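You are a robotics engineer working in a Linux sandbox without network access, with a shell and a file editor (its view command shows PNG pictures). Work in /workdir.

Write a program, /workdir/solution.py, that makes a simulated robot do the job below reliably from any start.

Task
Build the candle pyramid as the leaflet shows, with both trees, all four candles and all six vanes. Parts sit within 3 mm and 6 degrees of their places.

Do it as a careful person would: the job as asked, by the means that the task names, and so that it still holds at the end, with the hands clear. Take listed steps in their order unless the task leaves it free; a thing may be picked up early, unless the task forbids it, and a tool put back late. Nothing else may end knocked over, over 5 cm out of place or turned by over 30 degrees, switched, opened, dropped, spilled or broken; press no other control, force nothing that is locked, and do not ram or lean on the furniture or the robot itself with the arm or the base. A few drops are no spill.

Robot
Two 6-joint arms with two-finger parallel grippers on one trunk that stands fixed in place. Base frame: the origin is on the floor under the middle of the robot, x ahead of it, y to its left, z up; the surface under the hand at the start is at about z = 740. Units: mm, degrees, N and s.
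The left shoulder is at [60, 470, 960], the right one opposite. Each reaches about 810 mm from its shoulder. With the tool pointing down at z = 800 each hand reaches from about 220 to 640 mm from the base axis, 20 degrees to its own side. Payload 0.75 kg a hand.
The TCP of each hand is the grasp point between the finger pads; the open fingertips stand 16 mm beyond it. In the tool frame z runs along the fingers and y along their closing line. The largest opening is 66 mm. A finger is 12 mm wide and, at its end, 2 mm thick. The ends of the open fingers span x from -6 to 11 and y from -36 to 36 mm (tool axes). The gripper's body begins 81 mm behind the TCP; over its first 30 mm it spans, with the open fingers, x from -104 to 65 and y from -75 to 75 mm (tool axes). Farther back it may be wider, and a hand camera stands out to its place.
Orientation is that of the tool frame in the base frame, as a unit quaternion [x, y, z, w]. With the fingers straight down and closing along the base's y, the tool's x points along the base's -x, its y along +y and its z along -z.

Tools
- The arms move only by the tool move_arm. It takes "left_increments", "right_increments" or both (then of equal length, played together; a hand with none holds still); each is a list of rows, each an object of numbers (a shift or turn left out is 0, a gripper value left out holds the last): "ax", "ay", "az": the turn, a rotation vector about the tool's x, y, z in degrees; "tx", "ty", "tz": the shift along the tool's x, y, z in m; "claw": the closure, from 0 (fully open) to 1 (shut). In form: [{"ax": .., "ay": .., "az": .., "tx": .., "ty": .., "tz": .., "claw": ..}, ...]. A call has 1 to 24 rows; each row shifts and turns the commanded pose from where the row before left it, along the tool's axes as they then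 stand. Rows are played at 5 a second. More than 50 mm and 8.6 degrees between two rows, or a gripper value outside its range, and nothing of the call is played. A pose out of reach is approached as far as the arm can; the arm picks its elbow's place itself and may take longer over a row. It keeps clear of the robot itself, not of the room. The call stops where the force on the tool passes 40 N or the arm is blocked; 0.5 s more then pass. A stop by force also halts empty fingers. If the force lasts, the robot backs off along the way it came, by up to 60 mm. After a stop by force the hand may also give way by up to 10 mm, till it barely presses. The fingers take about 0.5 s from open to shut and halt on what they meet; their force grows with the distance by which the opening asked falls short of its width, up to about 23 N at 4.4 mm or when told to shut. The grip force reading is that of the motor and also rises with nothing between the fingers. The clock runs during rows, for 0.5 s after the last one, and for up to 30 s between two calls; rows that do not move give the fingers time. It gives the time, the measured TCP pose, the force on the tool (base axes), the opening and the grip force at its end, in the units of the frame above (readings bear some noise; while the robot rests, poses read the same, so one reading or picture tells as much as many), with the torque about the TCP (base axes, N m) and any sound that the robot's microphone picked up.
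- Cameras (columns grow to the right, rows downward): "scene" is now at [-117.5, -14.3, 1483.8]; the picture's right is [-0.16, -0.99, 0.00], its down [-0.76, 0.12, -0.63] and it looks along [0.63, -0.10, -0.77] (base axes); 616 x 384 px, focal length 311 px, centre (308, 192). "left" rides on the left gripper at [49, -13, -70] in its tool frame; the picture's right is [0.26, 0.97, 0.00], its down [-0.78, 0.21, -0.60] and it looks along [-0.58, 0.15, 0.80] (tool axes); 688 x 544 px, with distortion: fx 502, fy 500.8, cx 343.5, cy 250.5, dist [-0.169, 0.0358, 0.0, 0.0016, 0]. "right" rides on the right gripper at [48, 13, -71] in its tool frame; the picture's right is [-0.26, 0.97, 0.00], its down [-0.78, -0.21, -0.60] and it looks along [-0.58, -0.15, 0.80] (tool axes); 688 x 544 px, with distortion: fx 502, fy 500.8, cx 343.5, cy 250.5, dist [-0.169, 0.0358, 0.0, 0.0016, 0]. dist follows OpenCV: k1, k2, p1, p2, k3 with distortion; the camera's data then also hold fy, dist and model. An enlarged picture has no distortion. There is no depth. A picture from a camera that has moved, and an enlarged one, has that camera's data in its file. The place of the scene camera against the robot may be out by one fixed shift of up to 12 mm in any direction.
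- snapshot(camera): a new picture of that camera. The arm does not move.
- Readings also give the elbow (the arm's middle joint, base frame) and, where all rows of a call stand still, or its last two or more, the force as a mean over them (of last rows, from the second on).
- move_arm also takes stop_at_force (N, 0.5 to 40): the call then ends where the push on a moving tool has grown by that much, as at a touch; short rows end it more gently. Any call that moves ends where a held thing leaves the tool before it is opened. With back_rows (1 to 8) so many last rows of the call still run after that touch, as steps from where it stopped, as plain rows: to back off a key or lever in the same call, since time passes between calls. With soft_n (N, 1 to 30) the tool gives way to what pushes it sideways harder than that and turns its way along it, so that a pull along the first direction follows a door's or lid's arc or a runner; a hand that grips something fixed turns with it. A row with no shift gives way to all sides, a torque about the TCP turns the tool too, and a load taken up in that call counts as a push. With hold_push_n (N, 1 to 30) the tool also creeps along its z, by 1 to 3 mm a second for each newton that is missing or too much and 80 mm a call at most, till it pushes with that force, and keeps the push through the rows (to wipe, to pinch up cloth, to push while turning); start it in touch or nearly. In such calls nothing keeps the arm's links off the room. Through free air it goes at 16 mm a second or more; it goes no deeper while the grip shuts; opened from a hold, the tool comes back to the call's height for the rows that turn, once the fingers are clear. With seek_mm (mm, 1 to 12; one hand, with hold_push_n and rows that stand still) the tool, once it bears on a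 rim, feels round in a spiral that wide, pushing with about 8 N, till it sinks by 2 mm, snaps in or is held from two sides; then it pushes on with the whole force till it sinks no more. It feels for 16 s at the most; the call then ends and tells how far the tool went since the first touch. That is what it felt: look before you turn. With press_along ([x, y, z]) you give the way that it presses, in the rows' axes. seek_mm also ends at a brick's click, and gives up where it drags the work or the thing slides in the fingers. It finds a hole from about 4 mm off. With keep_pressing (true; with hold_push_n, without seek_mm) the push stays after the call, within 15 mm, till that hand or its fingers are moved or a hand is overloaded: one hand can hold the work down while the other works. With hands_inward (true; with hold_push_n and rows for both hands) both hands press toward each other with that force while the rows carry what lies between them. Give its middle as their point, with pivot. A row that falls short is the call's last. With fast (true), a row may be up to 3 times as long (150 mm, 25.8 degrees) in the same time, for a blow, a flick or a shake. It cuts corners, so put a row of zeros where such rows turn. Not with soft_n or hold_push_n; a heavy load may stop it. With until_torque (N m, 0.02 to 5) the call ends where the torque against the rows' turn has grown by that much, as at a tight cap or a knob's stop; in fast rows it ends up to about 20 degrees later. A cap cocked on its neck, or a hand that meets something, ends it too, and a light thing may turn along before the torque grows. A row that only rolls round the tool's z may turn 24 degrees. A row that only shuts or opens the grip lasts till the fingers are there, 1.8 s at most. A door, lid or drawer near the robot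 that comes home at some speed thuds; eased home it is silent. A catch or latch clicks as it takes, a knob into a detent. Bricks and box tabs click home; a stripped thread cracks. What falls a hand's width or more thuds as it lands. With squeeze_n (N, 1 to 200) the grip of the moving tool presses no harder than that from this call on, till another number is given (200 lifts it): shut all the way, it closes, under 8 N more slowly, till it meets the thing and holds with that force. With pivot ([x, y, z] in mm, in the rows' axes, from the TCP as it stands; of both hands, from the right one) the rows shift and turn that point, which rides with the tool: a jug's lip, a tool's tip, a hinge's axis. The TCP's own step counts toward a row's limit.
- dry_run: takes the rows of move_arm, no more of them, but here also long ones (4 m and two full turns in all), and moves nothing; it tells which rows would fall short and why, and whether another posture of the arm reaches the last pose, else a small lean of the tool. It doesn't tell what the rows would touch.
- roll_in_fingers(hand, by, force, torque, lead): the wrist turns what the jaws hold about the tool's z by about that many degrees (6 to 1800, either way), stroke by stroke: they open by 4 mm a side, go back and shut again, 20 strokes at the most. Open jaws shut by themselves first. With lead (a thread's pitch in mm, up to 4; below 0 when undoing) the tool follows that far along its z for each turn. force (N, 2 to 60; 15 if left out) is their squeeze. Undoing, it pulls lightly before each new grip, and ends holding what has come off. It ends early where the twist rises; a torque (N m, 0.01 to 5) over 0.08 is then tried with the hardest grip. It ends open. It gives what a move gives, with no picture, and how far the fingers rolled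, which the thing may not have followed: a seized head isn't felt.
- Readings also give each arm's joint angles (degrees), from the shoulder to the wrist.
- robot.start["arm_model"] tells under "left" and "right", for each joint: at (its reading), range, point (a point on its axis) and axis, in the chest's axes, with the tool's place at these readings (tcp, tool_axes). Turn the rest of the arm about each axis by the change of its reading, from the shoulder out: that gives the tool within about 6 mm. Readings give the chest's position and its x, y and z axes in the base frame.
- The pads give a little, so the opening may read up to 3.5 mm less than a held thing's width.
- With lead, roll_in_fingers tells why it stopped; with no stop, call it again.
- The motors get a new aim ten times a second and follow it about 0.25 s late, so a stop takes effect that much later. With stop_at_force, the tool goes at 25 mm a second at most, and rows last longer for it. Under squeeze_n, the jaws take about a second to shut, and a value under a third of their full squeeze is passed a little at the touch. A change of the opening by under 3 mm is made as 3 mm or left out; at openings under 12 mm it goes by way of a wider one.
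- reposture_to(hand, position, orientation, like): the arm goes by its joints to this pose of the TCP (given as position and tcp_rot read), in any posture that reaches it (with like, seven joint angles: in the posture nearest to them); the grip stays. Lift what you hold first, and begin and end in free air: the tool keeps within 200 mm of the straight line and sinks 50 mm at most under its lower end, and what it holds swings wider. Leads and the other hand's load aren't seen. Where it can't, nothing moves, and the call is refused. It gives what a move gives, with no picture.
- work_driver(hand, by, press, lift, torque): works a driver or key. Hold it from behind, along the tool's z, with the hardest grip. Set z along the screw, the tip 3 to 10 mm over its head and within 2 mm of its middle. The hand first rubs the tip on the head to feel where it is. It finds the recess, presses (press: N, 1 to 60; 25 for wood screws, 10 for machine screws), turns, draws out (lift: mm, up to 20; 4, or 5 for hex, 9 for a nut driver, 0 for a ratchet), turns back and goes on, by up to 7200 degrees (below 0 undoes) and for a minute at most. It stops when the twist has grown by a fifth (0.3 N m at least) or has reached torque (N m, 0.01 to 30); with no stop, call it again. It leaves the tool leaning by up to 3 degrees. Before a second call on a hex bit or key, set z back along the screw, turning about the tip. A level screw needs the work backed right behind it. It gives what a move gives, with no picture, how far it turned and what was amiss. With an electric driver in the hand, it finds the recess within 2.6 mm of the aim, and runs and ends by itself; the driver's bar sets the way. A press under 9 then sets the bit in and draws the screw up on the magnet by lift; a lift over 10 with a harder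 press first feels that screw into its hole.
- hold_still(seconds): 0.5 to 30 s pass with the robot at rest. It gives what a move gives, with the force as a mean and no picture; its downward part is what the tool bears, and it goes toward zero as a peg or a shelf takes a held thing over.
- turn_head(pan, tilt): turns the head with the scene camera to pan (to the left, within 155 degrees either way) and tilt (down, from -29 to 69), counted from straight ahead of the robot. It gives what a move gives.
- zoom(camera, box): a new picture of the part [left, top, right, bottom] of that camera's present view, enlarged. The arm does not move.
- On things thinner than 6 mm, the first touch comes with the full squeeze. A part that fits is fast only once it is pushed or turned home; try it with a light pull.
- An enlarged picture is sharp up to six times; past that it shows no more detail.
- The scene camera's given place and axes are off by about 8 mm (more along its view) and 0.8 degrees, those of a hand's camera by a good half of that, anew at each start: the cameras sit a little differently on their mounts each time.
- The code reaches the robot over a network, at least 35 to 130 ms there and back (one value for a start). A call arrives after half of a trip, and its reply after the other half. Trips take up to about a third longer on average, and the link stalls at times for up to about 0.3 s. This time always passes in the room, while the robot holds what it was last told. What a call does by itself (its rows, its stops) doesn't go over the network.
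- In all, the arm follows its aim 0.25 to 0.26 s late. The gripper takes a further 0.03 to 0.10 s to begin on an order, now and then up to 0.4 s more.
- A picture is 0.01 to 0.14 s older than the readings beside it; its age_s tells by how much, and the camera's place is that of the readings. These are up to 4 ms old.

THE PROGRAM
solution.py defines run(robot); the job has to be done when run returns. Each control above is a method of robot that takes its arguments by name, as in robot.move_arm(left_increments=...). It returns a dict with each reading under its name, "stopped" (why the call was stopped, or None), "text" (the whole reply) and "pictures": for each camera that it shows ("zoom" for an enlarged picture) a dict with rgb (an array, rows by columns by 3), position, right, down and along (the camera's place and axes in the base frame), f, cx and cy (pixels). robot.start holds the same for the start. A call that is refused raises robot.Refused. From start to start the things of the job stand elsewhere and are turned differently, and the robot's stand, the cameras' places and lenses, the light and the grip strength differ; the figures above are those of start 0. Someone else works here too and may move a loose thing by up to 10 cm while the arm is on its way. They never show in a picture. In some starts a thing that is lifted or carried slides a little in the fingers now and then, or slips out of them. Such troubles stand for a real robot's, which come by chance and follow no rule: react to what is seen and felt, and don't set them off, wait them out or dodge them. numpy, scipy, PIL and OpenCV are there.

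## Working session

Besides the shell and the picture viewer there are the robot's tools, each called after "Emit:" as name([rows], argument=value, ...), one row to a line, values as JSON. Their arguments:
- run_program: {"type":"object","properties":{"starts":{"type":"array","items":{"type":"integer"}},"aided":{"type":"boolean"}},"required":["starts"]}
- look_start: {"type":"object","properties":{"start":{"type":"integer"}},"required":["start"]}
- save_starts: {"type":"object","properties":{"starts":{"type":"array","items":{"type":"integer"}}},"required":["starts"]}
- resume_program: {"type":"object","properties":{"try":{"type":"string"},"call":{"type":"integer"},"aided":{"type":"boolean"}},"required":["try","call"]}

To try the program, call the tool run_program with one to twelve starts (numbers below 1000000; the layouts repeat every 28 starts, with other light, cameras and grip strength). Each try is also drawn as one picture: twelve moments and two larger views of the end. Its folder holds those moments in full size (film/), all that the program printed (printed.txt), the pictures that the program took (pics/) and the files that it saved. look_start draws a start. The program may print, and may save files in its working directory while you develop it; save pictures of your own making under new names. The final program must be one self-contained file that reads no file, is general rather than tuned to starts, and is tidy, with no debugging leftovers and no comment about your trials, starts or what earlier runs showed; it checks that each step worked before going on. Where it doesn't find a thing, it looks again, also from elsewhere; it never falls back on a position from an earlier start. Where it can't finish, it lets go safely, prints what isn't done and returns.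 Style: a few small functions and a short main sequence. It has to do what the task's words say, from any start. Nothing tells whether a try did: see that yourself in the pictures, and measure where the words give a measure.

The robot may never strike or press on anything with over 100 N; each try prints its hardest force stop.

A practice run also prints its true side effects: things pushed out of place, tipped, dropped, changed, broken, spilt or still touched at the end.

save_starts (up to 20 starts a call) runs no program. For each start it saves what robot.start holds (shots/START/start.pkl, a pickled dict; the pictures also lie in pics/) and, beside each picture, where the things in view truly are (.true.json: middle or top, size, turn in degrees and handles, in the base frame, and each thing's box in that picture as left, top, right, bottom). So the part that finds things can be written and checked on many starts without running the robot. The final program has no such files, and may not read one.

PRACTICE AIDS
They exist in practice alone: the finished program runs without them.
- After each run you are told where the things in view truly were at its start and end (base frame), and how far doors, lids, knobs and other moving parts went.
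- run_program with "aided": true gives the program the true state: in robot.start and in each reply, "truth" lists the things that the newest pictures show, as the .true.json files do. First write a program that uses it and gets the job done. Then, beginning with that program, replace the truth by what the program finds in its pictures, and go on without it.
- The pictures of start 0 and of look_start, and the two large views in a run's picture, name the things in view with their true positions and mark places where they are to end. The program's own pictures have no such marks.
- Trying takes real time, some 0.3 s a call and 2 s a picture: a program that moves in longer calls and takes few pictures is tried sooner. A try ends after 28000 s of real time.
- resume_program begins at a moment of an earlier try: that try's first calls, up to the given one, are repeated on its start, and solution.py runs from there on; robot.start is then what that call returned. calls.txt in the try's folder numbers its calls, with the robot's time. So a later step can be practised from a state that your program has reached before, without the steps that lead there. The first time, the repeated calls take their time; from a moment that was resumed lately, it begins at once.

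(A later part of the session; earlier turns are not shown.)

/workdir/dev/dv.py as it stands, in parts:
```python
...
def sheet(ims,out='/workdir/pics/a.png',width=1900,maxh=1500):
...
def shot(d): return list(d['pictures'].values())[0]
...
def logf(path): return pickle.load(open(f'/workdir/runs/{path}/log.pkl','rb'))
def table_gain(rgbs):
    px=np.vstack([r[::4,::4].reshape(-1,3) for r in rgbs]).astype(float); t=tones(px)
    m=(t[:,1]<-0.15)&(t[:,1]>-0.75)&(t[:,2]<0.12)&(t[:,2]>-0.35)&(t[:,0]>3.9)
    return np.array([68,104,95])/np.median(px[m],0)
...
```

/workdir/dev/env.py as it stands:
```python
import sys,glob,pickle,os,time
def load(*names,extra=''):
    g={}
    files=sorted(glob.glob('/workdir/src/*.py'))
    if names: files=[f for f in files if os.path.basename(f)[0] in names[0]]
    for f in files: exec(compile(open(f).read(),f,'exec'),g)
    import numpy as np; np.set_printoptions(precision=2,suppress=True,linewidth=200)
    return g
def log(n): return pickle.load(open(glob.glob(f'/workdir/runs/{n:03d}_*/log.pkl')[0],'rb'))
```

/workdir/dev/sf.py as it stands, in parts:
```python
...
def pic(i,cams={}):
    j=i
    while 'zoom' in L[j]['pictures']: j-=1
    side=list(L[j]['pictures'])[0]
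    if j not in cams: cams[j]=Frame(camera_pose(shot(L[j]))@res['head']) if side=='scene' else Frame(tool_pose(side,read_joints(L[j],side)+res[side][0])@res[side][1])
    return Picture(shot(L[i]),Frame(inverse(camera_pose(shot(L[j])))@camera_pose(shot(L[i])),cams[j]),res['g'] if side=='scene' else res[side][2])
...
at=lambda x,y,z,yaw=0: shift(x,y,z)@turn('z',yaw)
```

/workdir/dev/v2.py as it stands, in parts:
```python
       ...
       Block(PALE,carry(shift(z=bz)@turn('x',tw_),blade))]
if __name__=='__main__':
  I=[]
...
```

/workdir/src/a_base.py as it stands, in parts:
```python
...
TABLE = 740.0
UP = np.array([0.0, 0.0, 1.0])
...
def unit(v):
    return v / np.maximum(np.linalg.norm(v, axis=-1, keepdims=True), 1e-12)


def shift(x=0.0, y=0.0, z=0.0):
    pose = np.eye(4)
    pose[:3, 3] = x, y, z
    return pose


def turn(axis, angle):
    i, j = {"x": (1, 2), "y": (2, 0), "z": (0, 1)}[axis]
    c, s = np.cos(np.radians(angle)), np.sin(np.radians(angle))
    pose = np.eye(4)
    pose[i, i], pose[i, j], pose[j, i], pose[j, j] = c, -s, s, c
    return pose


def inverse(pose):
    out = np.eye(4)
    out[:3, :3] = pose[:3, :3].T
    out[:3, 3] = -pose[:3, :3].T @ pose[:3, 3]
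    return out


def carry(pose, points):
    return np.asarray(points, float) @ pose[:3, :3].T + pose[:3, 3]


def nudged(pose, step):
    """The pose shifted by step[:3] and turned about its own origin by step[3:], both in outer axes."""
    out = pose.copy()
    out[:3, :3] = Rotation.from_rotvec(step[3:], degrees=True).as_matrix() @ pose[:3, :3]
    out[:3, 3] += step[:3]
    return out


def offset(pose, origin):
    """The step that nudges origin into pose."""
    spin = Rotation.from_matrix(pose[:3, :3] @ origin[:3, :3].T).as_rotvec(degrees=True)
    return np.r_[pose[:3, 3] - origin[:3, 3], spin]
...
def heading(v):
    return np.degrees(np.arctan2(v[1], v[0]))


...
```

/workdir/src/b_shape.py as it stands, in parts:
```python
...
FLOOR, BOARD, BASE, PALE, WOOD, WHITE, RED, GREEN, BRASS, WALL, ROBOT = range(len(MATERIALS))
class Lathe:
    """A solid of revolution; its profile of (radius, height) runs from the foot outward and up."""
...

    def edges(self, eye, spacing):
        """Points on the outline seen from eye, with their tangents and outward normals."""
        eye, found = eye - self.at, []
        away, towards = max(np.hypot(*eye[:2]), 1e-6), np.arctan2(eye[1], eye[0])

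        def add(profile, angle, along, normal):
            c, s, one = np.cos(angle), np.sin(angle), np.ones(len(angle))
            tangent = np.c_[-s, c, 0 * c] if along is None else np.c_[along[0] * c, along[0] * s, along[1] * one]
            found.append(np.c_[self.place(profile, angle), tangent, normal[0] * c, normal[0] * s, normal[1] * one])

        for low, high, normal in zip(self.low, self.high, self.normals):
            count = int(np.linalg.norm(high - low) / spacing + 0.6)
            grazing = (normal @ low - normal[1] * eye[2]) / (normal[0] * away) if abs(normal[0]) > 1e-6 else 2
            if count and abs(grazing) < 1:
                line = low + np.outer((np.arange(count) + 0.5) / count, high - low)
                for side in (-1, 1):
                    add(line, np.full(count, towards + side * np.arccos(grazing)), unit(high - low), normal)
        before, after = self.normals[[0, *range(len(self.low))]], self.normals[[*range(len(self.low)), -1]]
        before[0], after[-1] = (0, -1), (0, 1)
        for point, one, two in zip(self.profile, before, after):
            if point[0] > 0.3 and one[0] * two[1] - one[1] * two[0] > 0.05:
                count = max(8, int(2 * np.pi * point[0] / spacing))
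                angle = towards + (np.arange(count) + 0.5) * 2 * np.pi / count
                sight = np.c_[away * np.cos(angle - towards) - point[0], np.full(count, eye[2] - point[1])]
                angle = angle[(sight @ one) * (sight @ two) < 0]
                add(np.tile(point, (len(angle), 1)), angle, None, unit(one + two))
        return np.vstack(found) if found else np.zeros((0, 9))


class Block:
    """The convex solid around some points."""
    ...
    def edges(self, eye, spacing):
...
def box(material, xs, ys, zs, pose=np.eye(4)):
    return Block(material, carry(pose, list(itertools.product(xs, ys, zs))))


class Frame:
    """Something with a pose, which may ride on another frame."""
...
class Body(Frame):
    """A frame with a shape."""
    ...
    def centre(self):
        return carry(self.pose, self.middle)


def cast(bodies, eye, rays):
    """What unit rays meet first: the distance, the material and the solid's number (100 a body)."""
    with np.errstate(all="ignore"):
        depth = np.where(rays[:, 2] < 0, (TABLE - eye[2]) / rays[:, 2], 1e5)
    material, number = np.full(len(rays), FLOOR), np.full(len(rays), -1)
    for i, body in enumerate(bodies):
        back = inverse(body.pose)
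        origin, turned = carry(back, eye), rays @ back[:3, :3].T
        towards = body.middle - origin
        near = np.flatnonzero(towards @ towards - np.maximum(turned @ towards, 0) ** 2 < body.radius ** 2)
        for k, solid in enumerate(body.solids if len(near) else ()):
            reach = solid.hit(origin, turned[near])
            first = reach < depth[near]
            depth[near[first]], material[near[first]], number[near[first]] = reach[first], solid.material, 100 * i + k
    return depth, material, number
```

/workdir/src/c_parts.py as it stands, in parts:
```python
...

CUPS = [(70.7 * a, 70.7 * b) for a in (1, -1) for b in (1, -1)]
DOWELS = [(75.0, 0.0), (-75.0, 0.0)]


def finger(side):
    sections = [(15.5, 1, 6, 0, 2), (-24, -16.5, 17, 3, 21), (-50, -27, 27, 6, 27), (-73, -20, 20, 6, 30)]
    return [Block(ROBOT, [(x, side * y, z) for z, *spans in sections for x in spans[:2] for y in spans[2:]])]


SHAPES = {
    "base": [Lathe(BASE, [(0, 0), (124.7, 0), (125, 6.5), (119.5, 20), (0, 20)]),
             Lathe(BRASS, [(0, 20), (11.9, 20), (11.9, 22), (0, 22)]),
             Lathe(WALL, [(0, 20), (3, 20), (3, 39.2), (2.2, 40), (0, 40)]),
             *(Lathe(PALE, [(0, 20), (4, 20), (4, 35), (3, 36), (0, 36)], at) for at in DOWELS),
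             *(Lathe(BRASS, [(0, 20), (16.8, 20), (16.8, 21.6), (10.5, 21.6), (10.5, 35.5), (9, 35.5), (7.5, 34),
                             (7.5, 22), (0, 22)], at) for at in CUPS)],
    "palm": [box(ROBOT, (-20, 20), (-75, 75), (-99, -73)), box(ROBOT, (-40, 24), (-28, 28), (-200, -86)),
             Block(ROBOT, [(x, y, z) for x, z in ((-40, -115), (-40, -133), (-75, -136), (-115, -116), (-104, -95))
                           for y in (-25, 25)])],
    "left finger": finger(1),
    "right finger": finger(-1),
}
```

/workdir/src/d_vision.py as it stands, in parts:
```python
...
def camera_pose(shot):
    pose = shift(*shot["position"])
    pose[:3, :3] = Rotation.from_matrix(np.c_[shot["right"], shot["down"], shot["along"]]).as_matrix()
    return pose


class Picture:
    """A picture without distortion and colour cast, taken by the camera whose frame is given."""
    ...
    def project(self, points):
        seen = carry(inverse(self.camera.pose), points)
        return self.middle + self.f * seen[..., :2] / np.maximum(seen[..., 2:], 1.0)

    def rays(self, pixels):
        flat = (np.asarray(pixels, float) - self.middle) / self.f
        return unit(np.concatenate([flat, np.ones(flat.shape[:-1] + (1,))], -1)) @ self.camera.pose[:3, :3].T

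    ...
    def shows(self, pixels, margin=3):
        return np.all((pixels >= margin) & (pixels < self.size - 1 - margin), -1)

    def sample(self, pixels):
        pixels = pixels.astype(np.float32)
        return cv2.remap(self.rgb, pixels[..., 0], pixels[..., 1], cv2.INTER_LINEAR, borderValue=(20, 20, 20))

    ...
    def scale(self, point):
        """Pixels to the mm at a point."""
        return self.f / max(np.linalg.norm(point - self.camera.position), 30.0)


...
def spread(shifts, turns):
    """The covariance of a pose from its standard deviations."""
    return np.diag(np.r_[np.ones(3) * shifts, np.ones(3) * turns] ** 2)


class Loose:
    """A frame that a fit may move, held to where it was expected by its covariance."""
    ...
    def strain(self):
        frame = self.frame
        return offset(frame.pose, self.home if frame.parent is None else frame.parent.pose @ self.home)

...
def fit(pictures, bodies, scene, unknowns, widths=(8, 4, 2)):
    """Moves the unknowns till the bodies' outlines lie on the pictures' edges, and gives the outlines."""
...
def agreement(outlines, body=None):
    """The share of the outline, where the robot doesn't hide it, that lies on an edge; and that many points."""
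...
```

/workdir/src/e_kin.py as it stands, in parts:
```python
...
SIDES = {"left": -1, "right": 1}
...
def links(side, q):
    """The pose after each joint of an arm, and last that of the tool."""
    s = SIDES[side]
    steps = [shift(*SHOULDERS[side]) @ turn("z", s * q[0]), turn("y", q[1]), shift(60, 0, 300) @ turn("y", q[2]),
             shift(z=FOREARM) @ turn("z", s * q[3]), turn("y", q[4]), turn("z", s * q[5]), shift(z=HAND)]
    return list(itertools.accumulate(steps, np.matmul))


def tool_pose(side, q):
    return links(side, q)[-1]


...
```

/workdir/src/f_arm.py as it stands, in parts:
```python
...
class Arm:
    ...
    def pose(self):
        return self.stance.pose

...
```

View /workdir/pics/a.png

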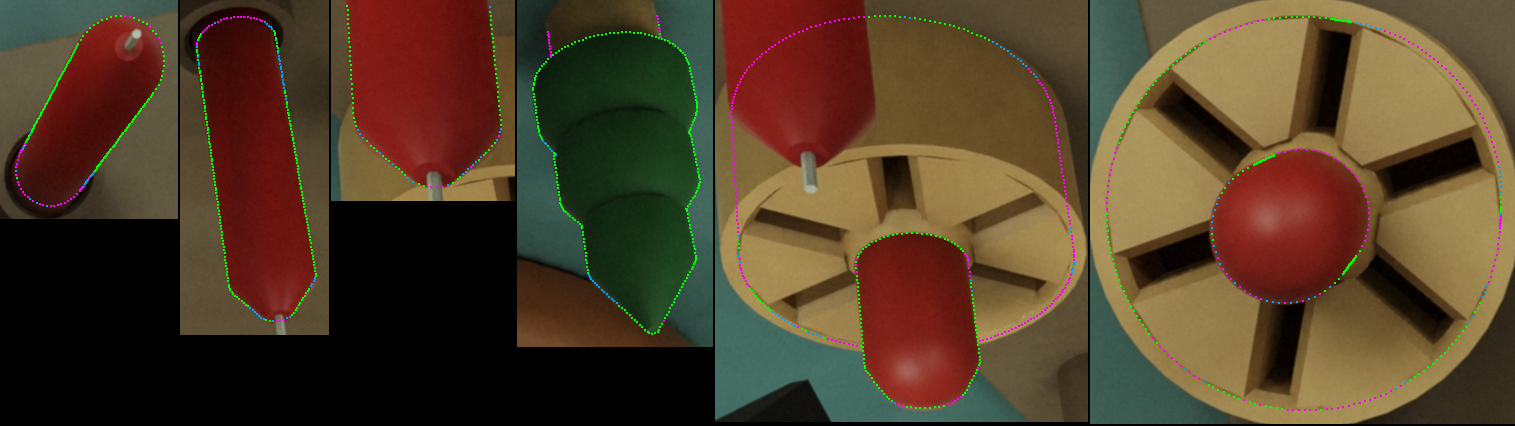

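```bash
cd /workdir/dev && cat > mos.py <<'E'
import os; os.environ['MODS']='abcdef'
from dv import *
import json
def truth(s): return [t for t in (lambda j: j if isinstance(j,list) else j['things'])(json.load(open(f'/workdir/shots/{s%28}/pics/000_scene.true.json')))]
def upright(t): return shift(t['centre'][0],t['centre'][1],t['foot_top_z'][0])@turn('z',t['yaw'])
def tiles(s):
    L=logf(f'008_start{s}'); T=[shot(d) for d in L if d['tag']=='tile']; g=table_gain([t['rgb'] for t in T]); full=shot([d for d in L if d['tag']=='full'][0]); H0=camera_pose(full); head=Frame(H0)
    sp=[Picture(t,Frame(inverse(H0)@camera_pose(t),head),g) for t in T]
    Bs=[Body('base',SHAPES['base'],upright(truth(s)[0]))]+[Body('c',[Lathe(RED,[(0,14),(7,14),(7,61),(2.5,67),(0,67)])],upright(t)) for t in truth(s) if t['name']=='slim candle']
    hl=Loose(head,spread(10,1)); o=fit(sp,Bs,Bs,[hl],(30,20,12,8,4,2)); print(hl.strain(),agreement(o))
    return sp
def mosaic(sp,pose,xs,ys,res):
    X,Y=np.meshgrid(np.arange(*xs,res),np.arange(ys[1],ys[0],-res)); P=carry(pose,np.stack([X,Y,0*X],-1)); out=np.zeros(X.shape+(3,),np.uint8)
    for p in sp:
        px=p.project(P); m=p.shows(px,1); out[m]=np.clip(p.sample(px)*1.6,0,255)[m]
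    for x in np.arange(np.ceil(xs[0]/50)*50,xs[1],50): u=int((x-xs[0])/res); out[::6,u]=255; cv2.putText(out,str(int(x)),(u+2,12),0,.45,(255,255,0))
    for y in np.arange(np.ceil(ys[0]/50)*50,ys[1],50):
        v=int((ys[1]-y)/res)
        if v<len(out): out[v,::6]=255; cv2.putText(out,str(int(y)),(2,v-2),0,.45,(255,255,0))
    return out
if __name__=='__main__':
  I=[]
  for s in (0,7,18):
    sp=tiles(s); c=np.array([t['centre'] for t in truth(s) if t['name']=='slim candle']); yaw=heading(c[-1]-c[0]); P=shift(*c.mean(0)[:2],748)@turn('z',yaw)
    print(s,c.mean(0),yaw,[(t['name'],carry(inverse(P),t['centre'])[:2].round(1)) for t in truth(s) if t['name'] in('turned post','centre shaft')])
    I.append(mosaic(sp,P,(-200,200),(-80,320),.65))
    I.append(mosaic(sp,shift(z=748)@turn('z',-90),(-560,0),(240,680),.9))
  sheet(I[::2]+I[1::2])
E
python mos.py
```

```text
[ -3.9   -3.26 -18.11  -0.14  -0.32   0.1 ] (np.float64(0.8527131782945736), np.int64(440))
0 [ 369.5 -427.   783. ] -93.17983011986423 [('turned post', array([ 25.6, 170.2])), ('turned post', array([ 73.6, 170.8])), ('centre shaft', array([121.7, 170.5]))]
[ -3.4   -7.4  -13.61  -0.41   0.13  -0.4 ] (np.float64(0.8091603053435115), np.int64(424))
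7 [ 348. -254.  783.] -90.0 [('turned post', array([ 26., 170.])), ('turned post', array([ 74., 170.])), ('centre shaft', array([122., 170.]))]
[-8.62 -4.99 -2.37  0.77 -0.12  0.13] (np.float64(0.8486590038314177), np.int64(443))
18 [ 436. -410.  783.] -83.01894259317021 [('turned post', array([ 25.9, 170.1])), ('turned post', array([ 74.2, 170.2])), ('centre shaft', array([122.5, 169.4]))]
```

View /workdir/pics/a.png

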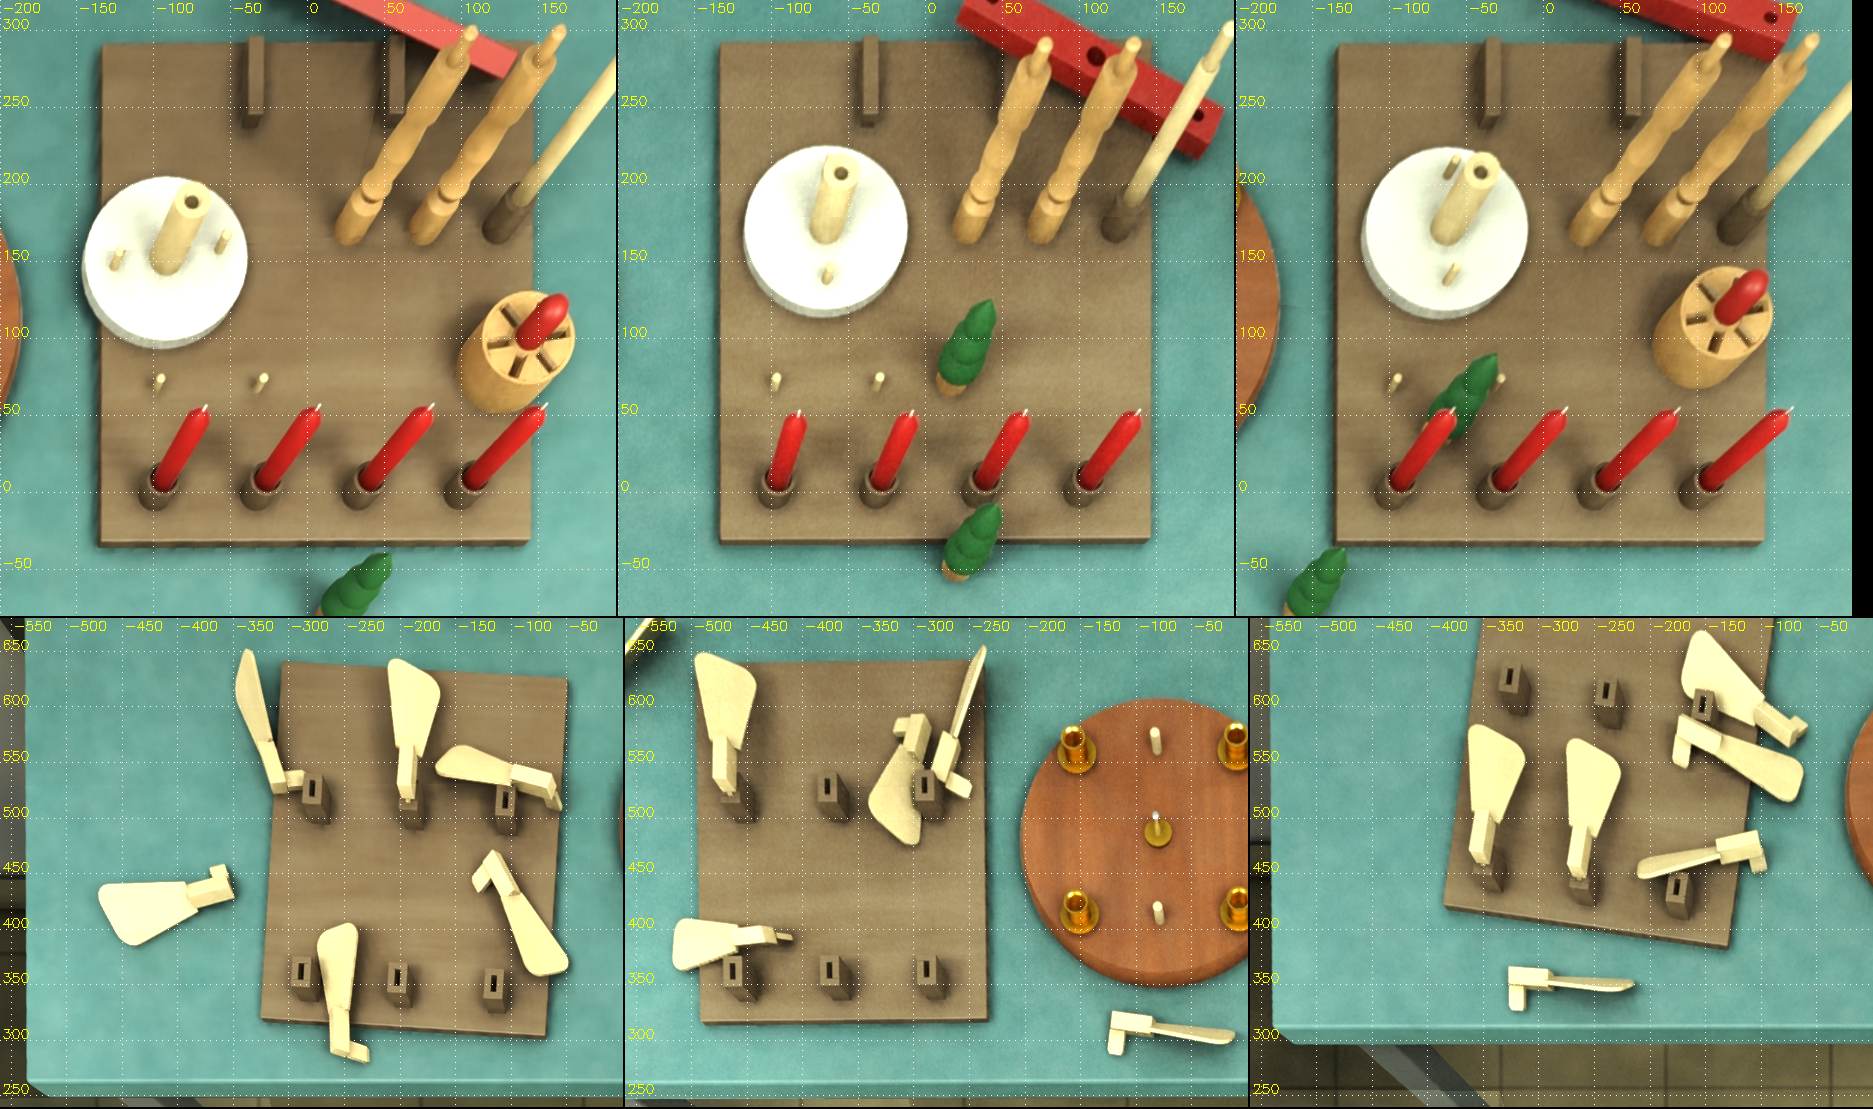

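```bash
cd /workdir && python - <<'E'
s=open('src/c_parts.py').read()
head=s[:s.index('CUPS =')]
body='''CUPS = [(70.7 * a, 70.7 * b) for a in (1, -1) for b in (1, -1)]
DOWELS = [(75.0, 0.0), (-75.0, 0.0)]
PEGS = [(34.0, 0.0), (-34.0, 0.0)]
CANDLE_HOLDERS = [(x, 0.0) for x in (-99, -33, 33, 99)]
POST_HOLDERS = [(26.0, 170.0), (74.0, 170.0)]
SHAFT_HOLDER = (122.0, 170.0)
VANE_STANDS = [(x, y) for x in (-85, 0, 85) for y in (0, 162)]


def rod(material, radius, low, high, at=(0.0, 0.0)):
    return Lathe(material, [(0, low), (radius, low), (radius, high), (0, high)], at)


def finger(side):
    sections = [(15.5, 1, 6, 0, 2), (-24, -16.5, 17, 3, 21), (-50, -27, 27, 6, 27), (-73, -20, 20, 6, 30)]
    return [Block(ROBOT, [(x, side * y, z) for z, *spans in sections for x in spans[:2] for y in spans[2:]])]


def vane():
    """The origin lies under the shank, in the middle of the tenon."""
    bend = [(93.1 + 12 * np.cos(a), 10.5 + 12 * np.sin(a)) for a in np.radians(np.linspace(100.5, 0, 6))]
    blade = [(x, side * y, z) for x, y in [(30.4, 11), *bend] for side in (1, -1) for z in (1.35, -1.35)]
    tenon = [(side * x, y, z) for x, z in ((7, 0), (7, -18), (5, -20)) for side in (1, -1) for y in (2, -2)]
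    return [box(PALE, (-5.5, 32), (-5.9, 5.9), (0, 13.2)), Block(PALE, tenon),
            Block(PALE, carry(shift(z=6.6) @ turn("x", 28), blade))]


SHAPES = {
    "base": [Lathe(BASE, [(0, 0), (124.7, 0), (125, 6.5), (119.5, 20), (0, 20)]), rod(BRASS, 11.9, 20, 22),
             Lathe(WALL, [(0, 20), (3, 20), (3, 39.2), (2.2, 40), (0, 40)]),
             *(Lathe(PALE, [(0, 20), (4, 20), (4, 35), (3, 36), (0, 36)], at) for at in DOWELS),
             *(Lathe(BRASS, [(0, 20), (16.8, 20), (16.8, 21.6), (10.5, 21.6), (10.5, 35.5), (9, 35.5), (7.5, 34),
                             (7.5, 22), (0, 22)], at) for at in CUPS)],
    "rack": [box(BOARD, (-134, 146), (-30, 293), (0, 8)), rod(BOARD, 9.5, 8, 28, SHAFT_HOLDER),
             *(rod(BOARD, 10.5, 8, 22, at) for at in CANDLE_HOLDERS),
             *(rod(PALE, 3, 8, 20, (x, 66)) for x in (-99, -33)),
             *(box(BOARD, (x - 5, x + 5), (238, 288), (8, 20)) for x in (-38, 52))],
    "tray": [box(BOARD, (-128, 128), (-27, 296), (0, 8)),
             *(box(BOARD, (-8, 8), (-13, 13), (8, 27), shift(*at)) for at in VANE_STANDS)],
    "turntable": [rod(WHITE, 52, 0, 6), rod(PALE, 11, 6, 46), *(rod(PALE, 3, 6, 18, at) for at in PEGS)],
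    "tree": [rod(WOOD, 10, 0, 14),
             Lathe(GREEN, [(0, 14), (14, 14), (14, 22), (10.5, 28), (12, 28), (12, 36), (8, 42), (9, 42), (9, 51),
                           (0.8, 64), (0, 64)])],
    "post": [Lathe(WOOD, [(0, 0), (9.7, 0), (9.7, 21), (7.2, 25.7), (9.3, 30.3), (7.2, 35.6), (9.1, 52.6), (7.1, 69.4),
                          (9.7, 75.6), (9.7, 100), (4, 100), (4, 114.8), (2.8, 116), (0, 116)])],
    "candle": [Lathe(RED, [(0, 0), (6.9, 0), (6.9, 62), (2.2, 69), (0, 70)])],
    "beam": [box(RED, (-90, 90), (-13, 13), (0, 12))],
    "shaft": [Lathe(PALE, [(0, 0), (4, 0), (4, 18), (6, 18), (6, 103.5), (4, 103.5), (4, 122), (3, 123), (0, 123)])],
    "hub": [rod(WOOD, 29, 0, 27), Lathe(RED, [(0, 27), (8.9, 27), (8.9, 45.2), (6.4, 49.8), (0, 51)])],
    "vane": vane(),
    "palm": [box(ROBOT, (-20, 20), (-75, 75), (-99, -73)), box(ROBOT, (-40, 24), (-28, 28), (-200, -86)),
             Block(ROBOT, [(x, y, z) for x, z in ((-40, -115), (-40, -133), (-75, -136), (-115, -116), (-104, -95))
                           for y in (-25, 25)])],
    "left finger": finger(1),
    "right finger": finger(-1),
}
'''
open('src/c_parts.py','w').write(head+body)
E
cd dev && cat > ov.py <<'E'
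from sf import *
def wire(p,bodies,gain=1.5):
    im=np.clip(p.rgb*gain,0,255).astype(np.uint8).copy(); eye=p.camera.position
    for b in bodies:
        for s in b.solids:
            e=s.edges(carry(inverse(b.pose),eye),3/p.scale(b.centre))
            X=carry(b.pose,e[:,:3]); X=X[(X-eye)@p.camera.pose[:3,2]>20]
            if not len(X): continue
            d=cast(bodies,eye,unit(X-eye))[0]; X=X[d>np.linalg.norm(X-eye,axis=1)-2]
            px=p.project(X); q=np.rint(px[p.shows(px)]).astype(int); im[q[:,1],q[:,0]]=(0,255,255)
    return im
if __name__=='__main__':
    R=Body('rack',SHAPES['rack'],at(367.5,-428,740,-93.2)); T=Body('tray',SHAPES['tray'],at(343,200,740,-93))
    ps=[pic(i) for i in range(2,11)]
    for B in (R,T):
        o=fit(ps,[B],[B],[Loose(B,spread([5,5,1],[.1,.1,2]))],(20,12,8,4)); print(agreement(o),B.position,heading(B.pose[:3,0]))
    sheet([wire(pic(i),[R,T]) for i in (24,28,30,34,40,44)])
E
python ov.py
```

```text
(np.float64(0.55625), np.int64(89)) [ 369.67 -428.05  739.93] -93.02469782696356
(np.float64(0.7461538461538462), np.int64(97)) [340.03 198.56 738.8 ] -93.3308641039607
```

View /workdir/pics/a.png

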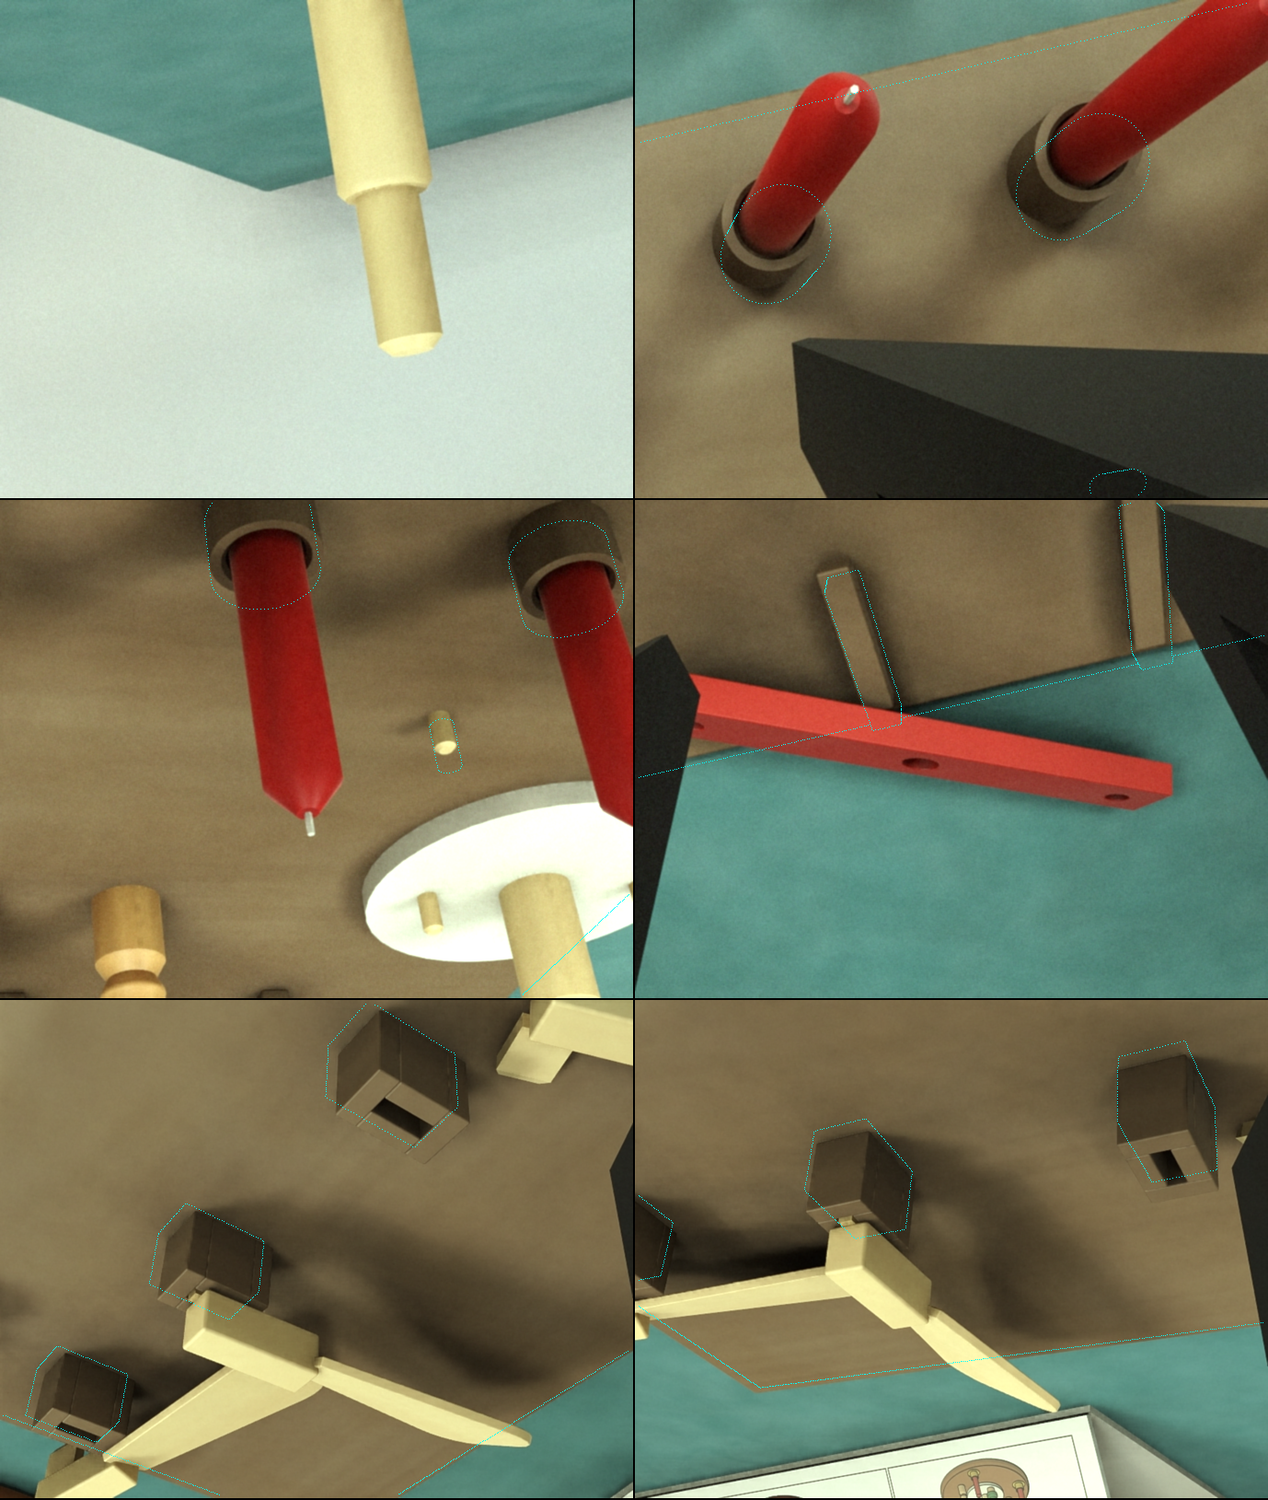

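```bash
cd /workdir/dev && cat > lf.py <<'E'
from mos import *
I=[]
for s in (0,7,18):
    sp=tiles(s); head=sp[0].camera.parent; f=700; W,H=1400,640; mid=np.array([680,330])
    U,V=np.meshgrid(np.arange(W),np.arange(H)); X=carry(head.pose,np.stack([(U-mid[0])/f,(V-mid[1])/f,np.ones_like(U)],-1)*1000); out=np.zeros((H,W,3),np.uint8)
    full=Picture(shot([d for d in logf(f'008_start{s}') if d['tag']=='full'][0]),head,table_gain([shot([d for d in logf(f'008_start{s}') if d['tag']=='full'][0])['rgb']]))
    for p in [full]+sp:
        px=p.project(X); m=p.shows(px,1); out[m]=np.clip(p.sample(px)*1.2,0,255)[m]
    I.append(out); pickle.dump(head.pose,open(f'head{s}.pkl','wb'))
sheet(I,maxh=2000)
E
python lf.py
```

```text
[ -3.9   -3.26 -18.11  -0.14  -0.32   0.1 ] (np.float64(0.8527131782945736), np.int64(440))
[ -3.4   -7.4  -13.61  -0.41   0.13  -0.4 ] (np.float64(0.8091603053435115), np.int64(424))
[-8.62 -4.99 -2.37  0.77 -0.12  0.13] (np.float64(0.8486590038314177), np.int64(443))
```

View /workdir/pics/a.png

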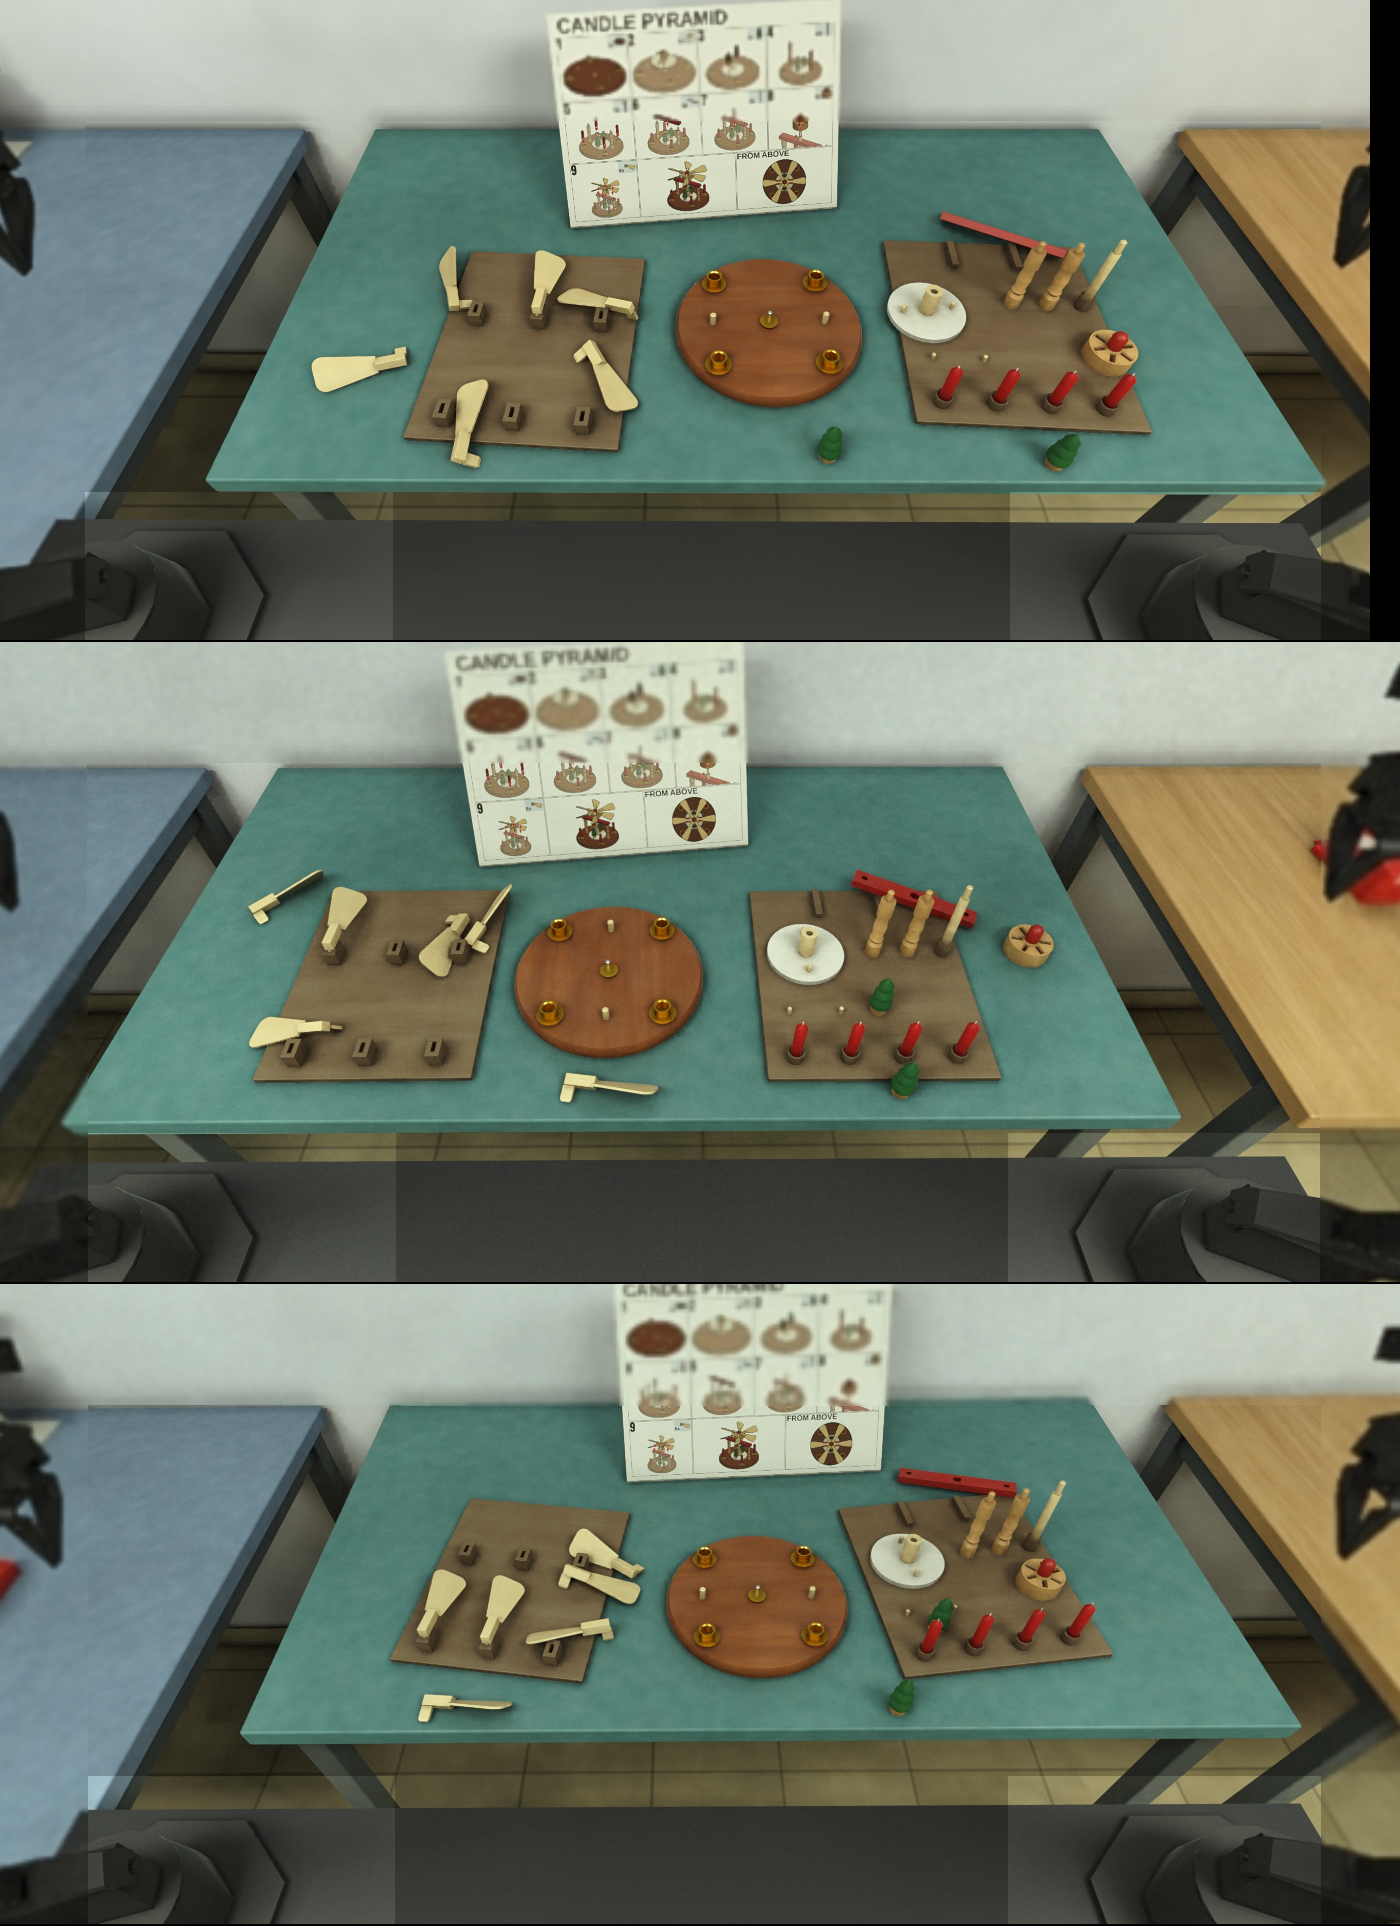

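```bash
cd /workdir/dev && cat > lf2.py <<'E'
from sf import *
for s,pts in ((0,[(570,226),(837,207),(547,14),(841,-1)]),(7,[(479,865-642),(748,844-642),(446,652-642),(743,634-642)])):
    H=pickle.load(open(f'head{s}.pkl','rb')); r=unit(np.c_[(np.array(pts)-[680,330])/700,np.ones(4)])@H[:3,:3].T; e=H[:3,3]
    a,b=[e+x*(741-e[2])/x[2] for x in r[:2]]; u=unit(b-a); n=np.cross(UP,u)
    t=e+r[2]*((a-e)@u)/(r[2]@u); print(a,b,np.linalg.norm(b-a),heading(u),(t-a)@n,t[2]-740)
for i in range(12,45):
    if 'zoom' in L[i]['pictures']:
        j=i
        while 'zoom' in L[j]['pictures']: j-=1
        z,f=pic(i),pic(j); U=np.stack(np.meshgrid(np.arange(20,600,20),np.arange(20,480,20)),-1).astype(float); X=z.camera.position+100*z.rays(U)
        a=z.sample(U); b=f.sample(f.project(X)); print(i,np.median(a/np.maximum(b,1),(0,1)),a.mean().round(),f.rgb.mean().round(),end=' | ')
E
python lf2.py
```

```text
[705.19 167.71 741.  ] [ 752.74 -253.58  741.  ] 423.96047794820345 -83.56031215625812 146.78972264963608 263.69874534689075
[705.23 294.44 741.  ] [ 756.35 -126.67  741.  ] 424.2005882828917 -83.07850168603686 156.4908950802659 259.64401804977706
12 [0.9  0.88 0.87] 60.0 70.0 | 13 [0.87 0.86 0.84] 56.0 70.0 | 14 [1.04 1.03 1.04] 74.0 70.0 | 16 [0.84 0.82 0.8 ] 60.0 78.0 | 17 [0.93 0.92 0.92] 55.0 78.0 | 18 [0.93 0.92 0.91] 68.0 78.0 | 20 [0.95 0.94 0.94] 135.0 69.0 | 22 [1.02 1.02 1.01] 92.0 85.0 | 23 [0.98 0.97 0.97] 117.0 85.0 | 24 [0.93 0.93 0.93] 123.0 85.0 | 25 [1.02 1.02 1.02] 79.0 85.0 | 27 [1.02 1.01 1.  ] 85.0 66.0 | 28 [0.94 0.94 0.93] 63.0 66.0 | 30 [0.98 0.97 0.97] 72.0 76.0 | 32 [0.94 0.94 0.94] 65.0 66.0 | 34 [1.02 1.02 1.02] 65.0 60.0 | 36 [0.92 0.92 0.92] 94.0 73.0 | 38 [0.97 0.97 0.97] 97.0 74.0 | 40 [0.91 0.91 0.9 ] 65.0 70.0 | 42 [1.03 1.03 1.03] 77.0 71.0 |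 44 [0.96 0.96 0.96] 66.0 78.0 | 
```

```bash
cd /workdir && python - <<'E'
import re
s=open('src/a_base.py').read()
a=s.index('def shift('); b=s.index('def nudged(')
s=s[:a]+'''def shift(x=0.0, y=0.0, z=0.0):
    pose = np.tile(np.eye(4), (*np.broadcast(x, y, z).shape, 1, 1))
    pose[..., 0, 3], pose[..., 1, 3], pose[..., 2, 3] = x, y, z
    return pose


def turn(axis, angle):
    i, j = {"x": (1, 2), "y": (2, 0), "z": (0, 1)}[axis]
    c, s = np.cos(np.radians(angle)), np.sin(np.radians(angle))
    pose = np.tile(np.eye(4), (*np.shape(c), 1, 1))
    pose[..., i, i], pose[..., i, j], pose[..., j, i], pose[..., j, j] = c, -s, s, c
    return pose


def chain(*choices):
    """Every product of one pose out of each choice, as a stack."""
    poses = np.eye(4)[None]
    for choice in choices:
        poses = (poses[:, None] @ np.reshape(choice, (-1, 4, 4))).reshape(-1, 4, 4)
    return poses


def inverse(pose):
    out = pose.copy()
    out[..., :3, :3] = np.swapaxes(pose[..., :3, :3], -1, -2)
    out[..., :3, 3:] = -out[..., :3, :3] @ pose[..., :3, 3:]
    return out


def carry(pose, points):
    """Points taken along by a pose, or by each of a stack of poses."""
    place = pose[:3, 3] if pose.ndim == 2 else pose[..., None, :3, 3]
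    return np.asarray(points, float) @ np.swapaxes(pose[..., :3, :3], -1, -2) + place


'''+s[b:]
open('src/a_base.py','w').write(s)

s=open('src/b_shape.py').read()
s=s.replace('''    def edges(self, eye, spacing):
        """Points on the outline seen from eye, with their tangents and outward normals."""
''','''    def distance(self, points):
        """How far points lie outside of the solid; below zero inside."""
        points = points - self.at
        from_low = np.c_[np.hypot(points[:, 0], points[:, 1]), points[:, 2]][:, None] - self.low
        span = self.high - self.low
        share = np.clip(np.sum(from_low * span, 2) / np.sum(span * span, 1), 0, 1)
        with np.errstate(all="ignore"):
            level = from_low[..., 1] / span[:, 1]
            walls = np.sum((level >= 0) & (level < 1) & (level * span[:, 0] > from_low[..., 0]), 1)
        return np.linalg.norm(from_low - share[..., None] * span, axis=2).min(1) * np.where(walls % 2, -1, 1)

    def edges(self, eye, spacing):
        """Points on the outline seen from eye, with their tangents and outward normals."""
''')
s=s.replace('''    def edges(self, eye, spacing):
        start, end,''','''    def distance(self, points):
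        beyond = np.maximum(self.corners.min(0) - points, points - self.corners.max(0))
        depth = (points @ self.planes[:, :3].T + self.planes[:, 3]).max(1)
        return np.where(depth > 0, np.maximum(depth, np.linalg.norm(np.maximum(beyond, 0), axis=1)), depth)

    def edges(self, eye, spacing):
        start, end,''')
s=s.replace('''        return carry(self.pose, self.middle)

''','''        return carry(self.pose, self.middle)

    def distance(self, points, limit):
        """How far points lie from the body, where that is under the limit."""
        found = np.full(len(points), np.inf)
        near = np.flatnonzero(np.sum((points - self.centre) ** 2, 1) < (self.radius + limit) ** 2)
        points = carry(inverse(self.pose), points[near])
        for solid in self.solids if len(near) else ():
            close = np.all((points > solid.corners.min(0) - limit) & (points < solid.corners.max(0) + limit), 1)
            found[near[close]] = np.minimum(found[near[close]], solid.distance(points[close]))
        return found


def gaps(bodies, centres, radii, limit=15.0):
    """For each set of balls, the room between it and the bodies or the table, up to the limit."""
    points, reach = centres.reshape(-1, 3), limit + np.max(radii)
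    room = points[:, 2] - TABLE
    for body in bodies:
        room = np.minimum(room, body.distance(points, reach))
    return np.minimum((room.reshape(centres.shape[:-1]) - radii).min(-1), limit)

''')
open('src/b_shape.py','w').write(s)

s=open('src/c_parts.py').read()
s=s.replace('''    "turntable": [''','''    "leaflet": [Block(WHITE, [(x, y, z) for x in (-212, 212) for y, z in ((0, 0), (150, 262), (300, 0))])],
    "turntable": [''')
s=s.replace('''    "left finger"''','''    "upper arm": [box(ROBOT, (-30, 80), (-40, 40), (0, 330))],
    "forearm": [box(ROBOT, (-30, 30), (-36, 36), (-20, 320))],
    "left finger"''')
open('src/c_parts.py','w').write(s)

s=open('src/e_kin.py').read()
s=s.replace('''    s = SIDES[side]
    steps =''','''    s, q = SIDES[side], np.moveaxis(q, -1, 0)
    steps =''')
open('src/e_kin.py','w').write(s)
E
cat > dev/t1.py <<'E'
from sf import *
t=time.time()
for _ in range(1000): tool_pose('left',np.array([10,20,60,10,40,5.]))
print(time.time()-t)
B=Body('b',SHAPES['base'],shift(z=740)); print(B.distance(np.array([[0,0,750.],[70.7,70.7,770],[130,0,742],[0,0,790],[79,70.7,770]]),20))
print(shot(L[2]).keys(), shot(L[2])['right'], shot(L[11])['position'],shot(L[11])['right'])
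E
cd dev && python t1.py; cat t_arm.py
```

```text
0.12897324562072754
[-10.    7.5   5.2  10.   -0.8]
dict_keys(['position', 'right', 'down', 'along', 'f', 'cx', 'cy', 'age_s', 'rgb']) [ 0. -1.  0.] [ 318.5 -208.4 1028.4] [-0.42  0.91 -0.  ]
def aim(az,tilt,roll=0): return turn('z',az)@turn('y',180-tilt)@turn('z',roll)
def slide(a,d,still=2):
    C=tool_pose(a.side,a.command); t=C[:3,:3].T@d/1000; a.command=joints_for(a.side,shift(*d)@C)
    a.play([dict(zip(('tx','ty','tz'),t.tolist()))]+[{}]*still)
def run(robot):
    arms={s:Arm(robot,s) for s in SIDES}; rng=np.random.default_rng(1); arms['left'].other=arms['right']; arms['right'].other=arms['left']
    for s,a in arms.items(): a.follow([a.joints_at(shift(280,-SIDES[s]*540,1100)@aim(0,0))])
    s='right'; a=arms[s]; sg=1
    for gain in (0.7,1.0):
      S=[]
      for k in range(8):
        T=shift(rng.uniform(380,520),-sg*rng.uniform(60,400),rng.uniform(930,1000))@aim(sg*rng.uniform(10,70),rng.uniform(10,45),rng.uniform(-40,40))
        a.follow([a.joints_at(T)]); a.settle(T,(0,0,30),1.2,3); E=[]
        slide(a,np.array([0,0,-9.]))
        for i in range(9):
            m=a.miss(T,(0,0,30)); E.append(m); slide(a,np.r_[gain*m[:2],-2.5])
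        E=np.array(E); S.append(np.r_[np.hypot(E[:,0],E[:,1]),np.linalg.norm(E[-1,3:]),np.diff(E[-5:,2]).std()])
      S=np.array(S); print(gain,'rms',np.sqrt((S**2).mean(0)),'max',S.max(0))
    T=shift(395,-190,930)@aim(35,12); a.follow([a.joints_at(T)]); robot.hold_still(seconds=20)
    for st,n in ((.1,30),(-.1,30),(.1,30),(-.3,10),(.3,10)):
        robot.tag='az'
        for k in range(n): a.play([{'az':st},{},{}])
```

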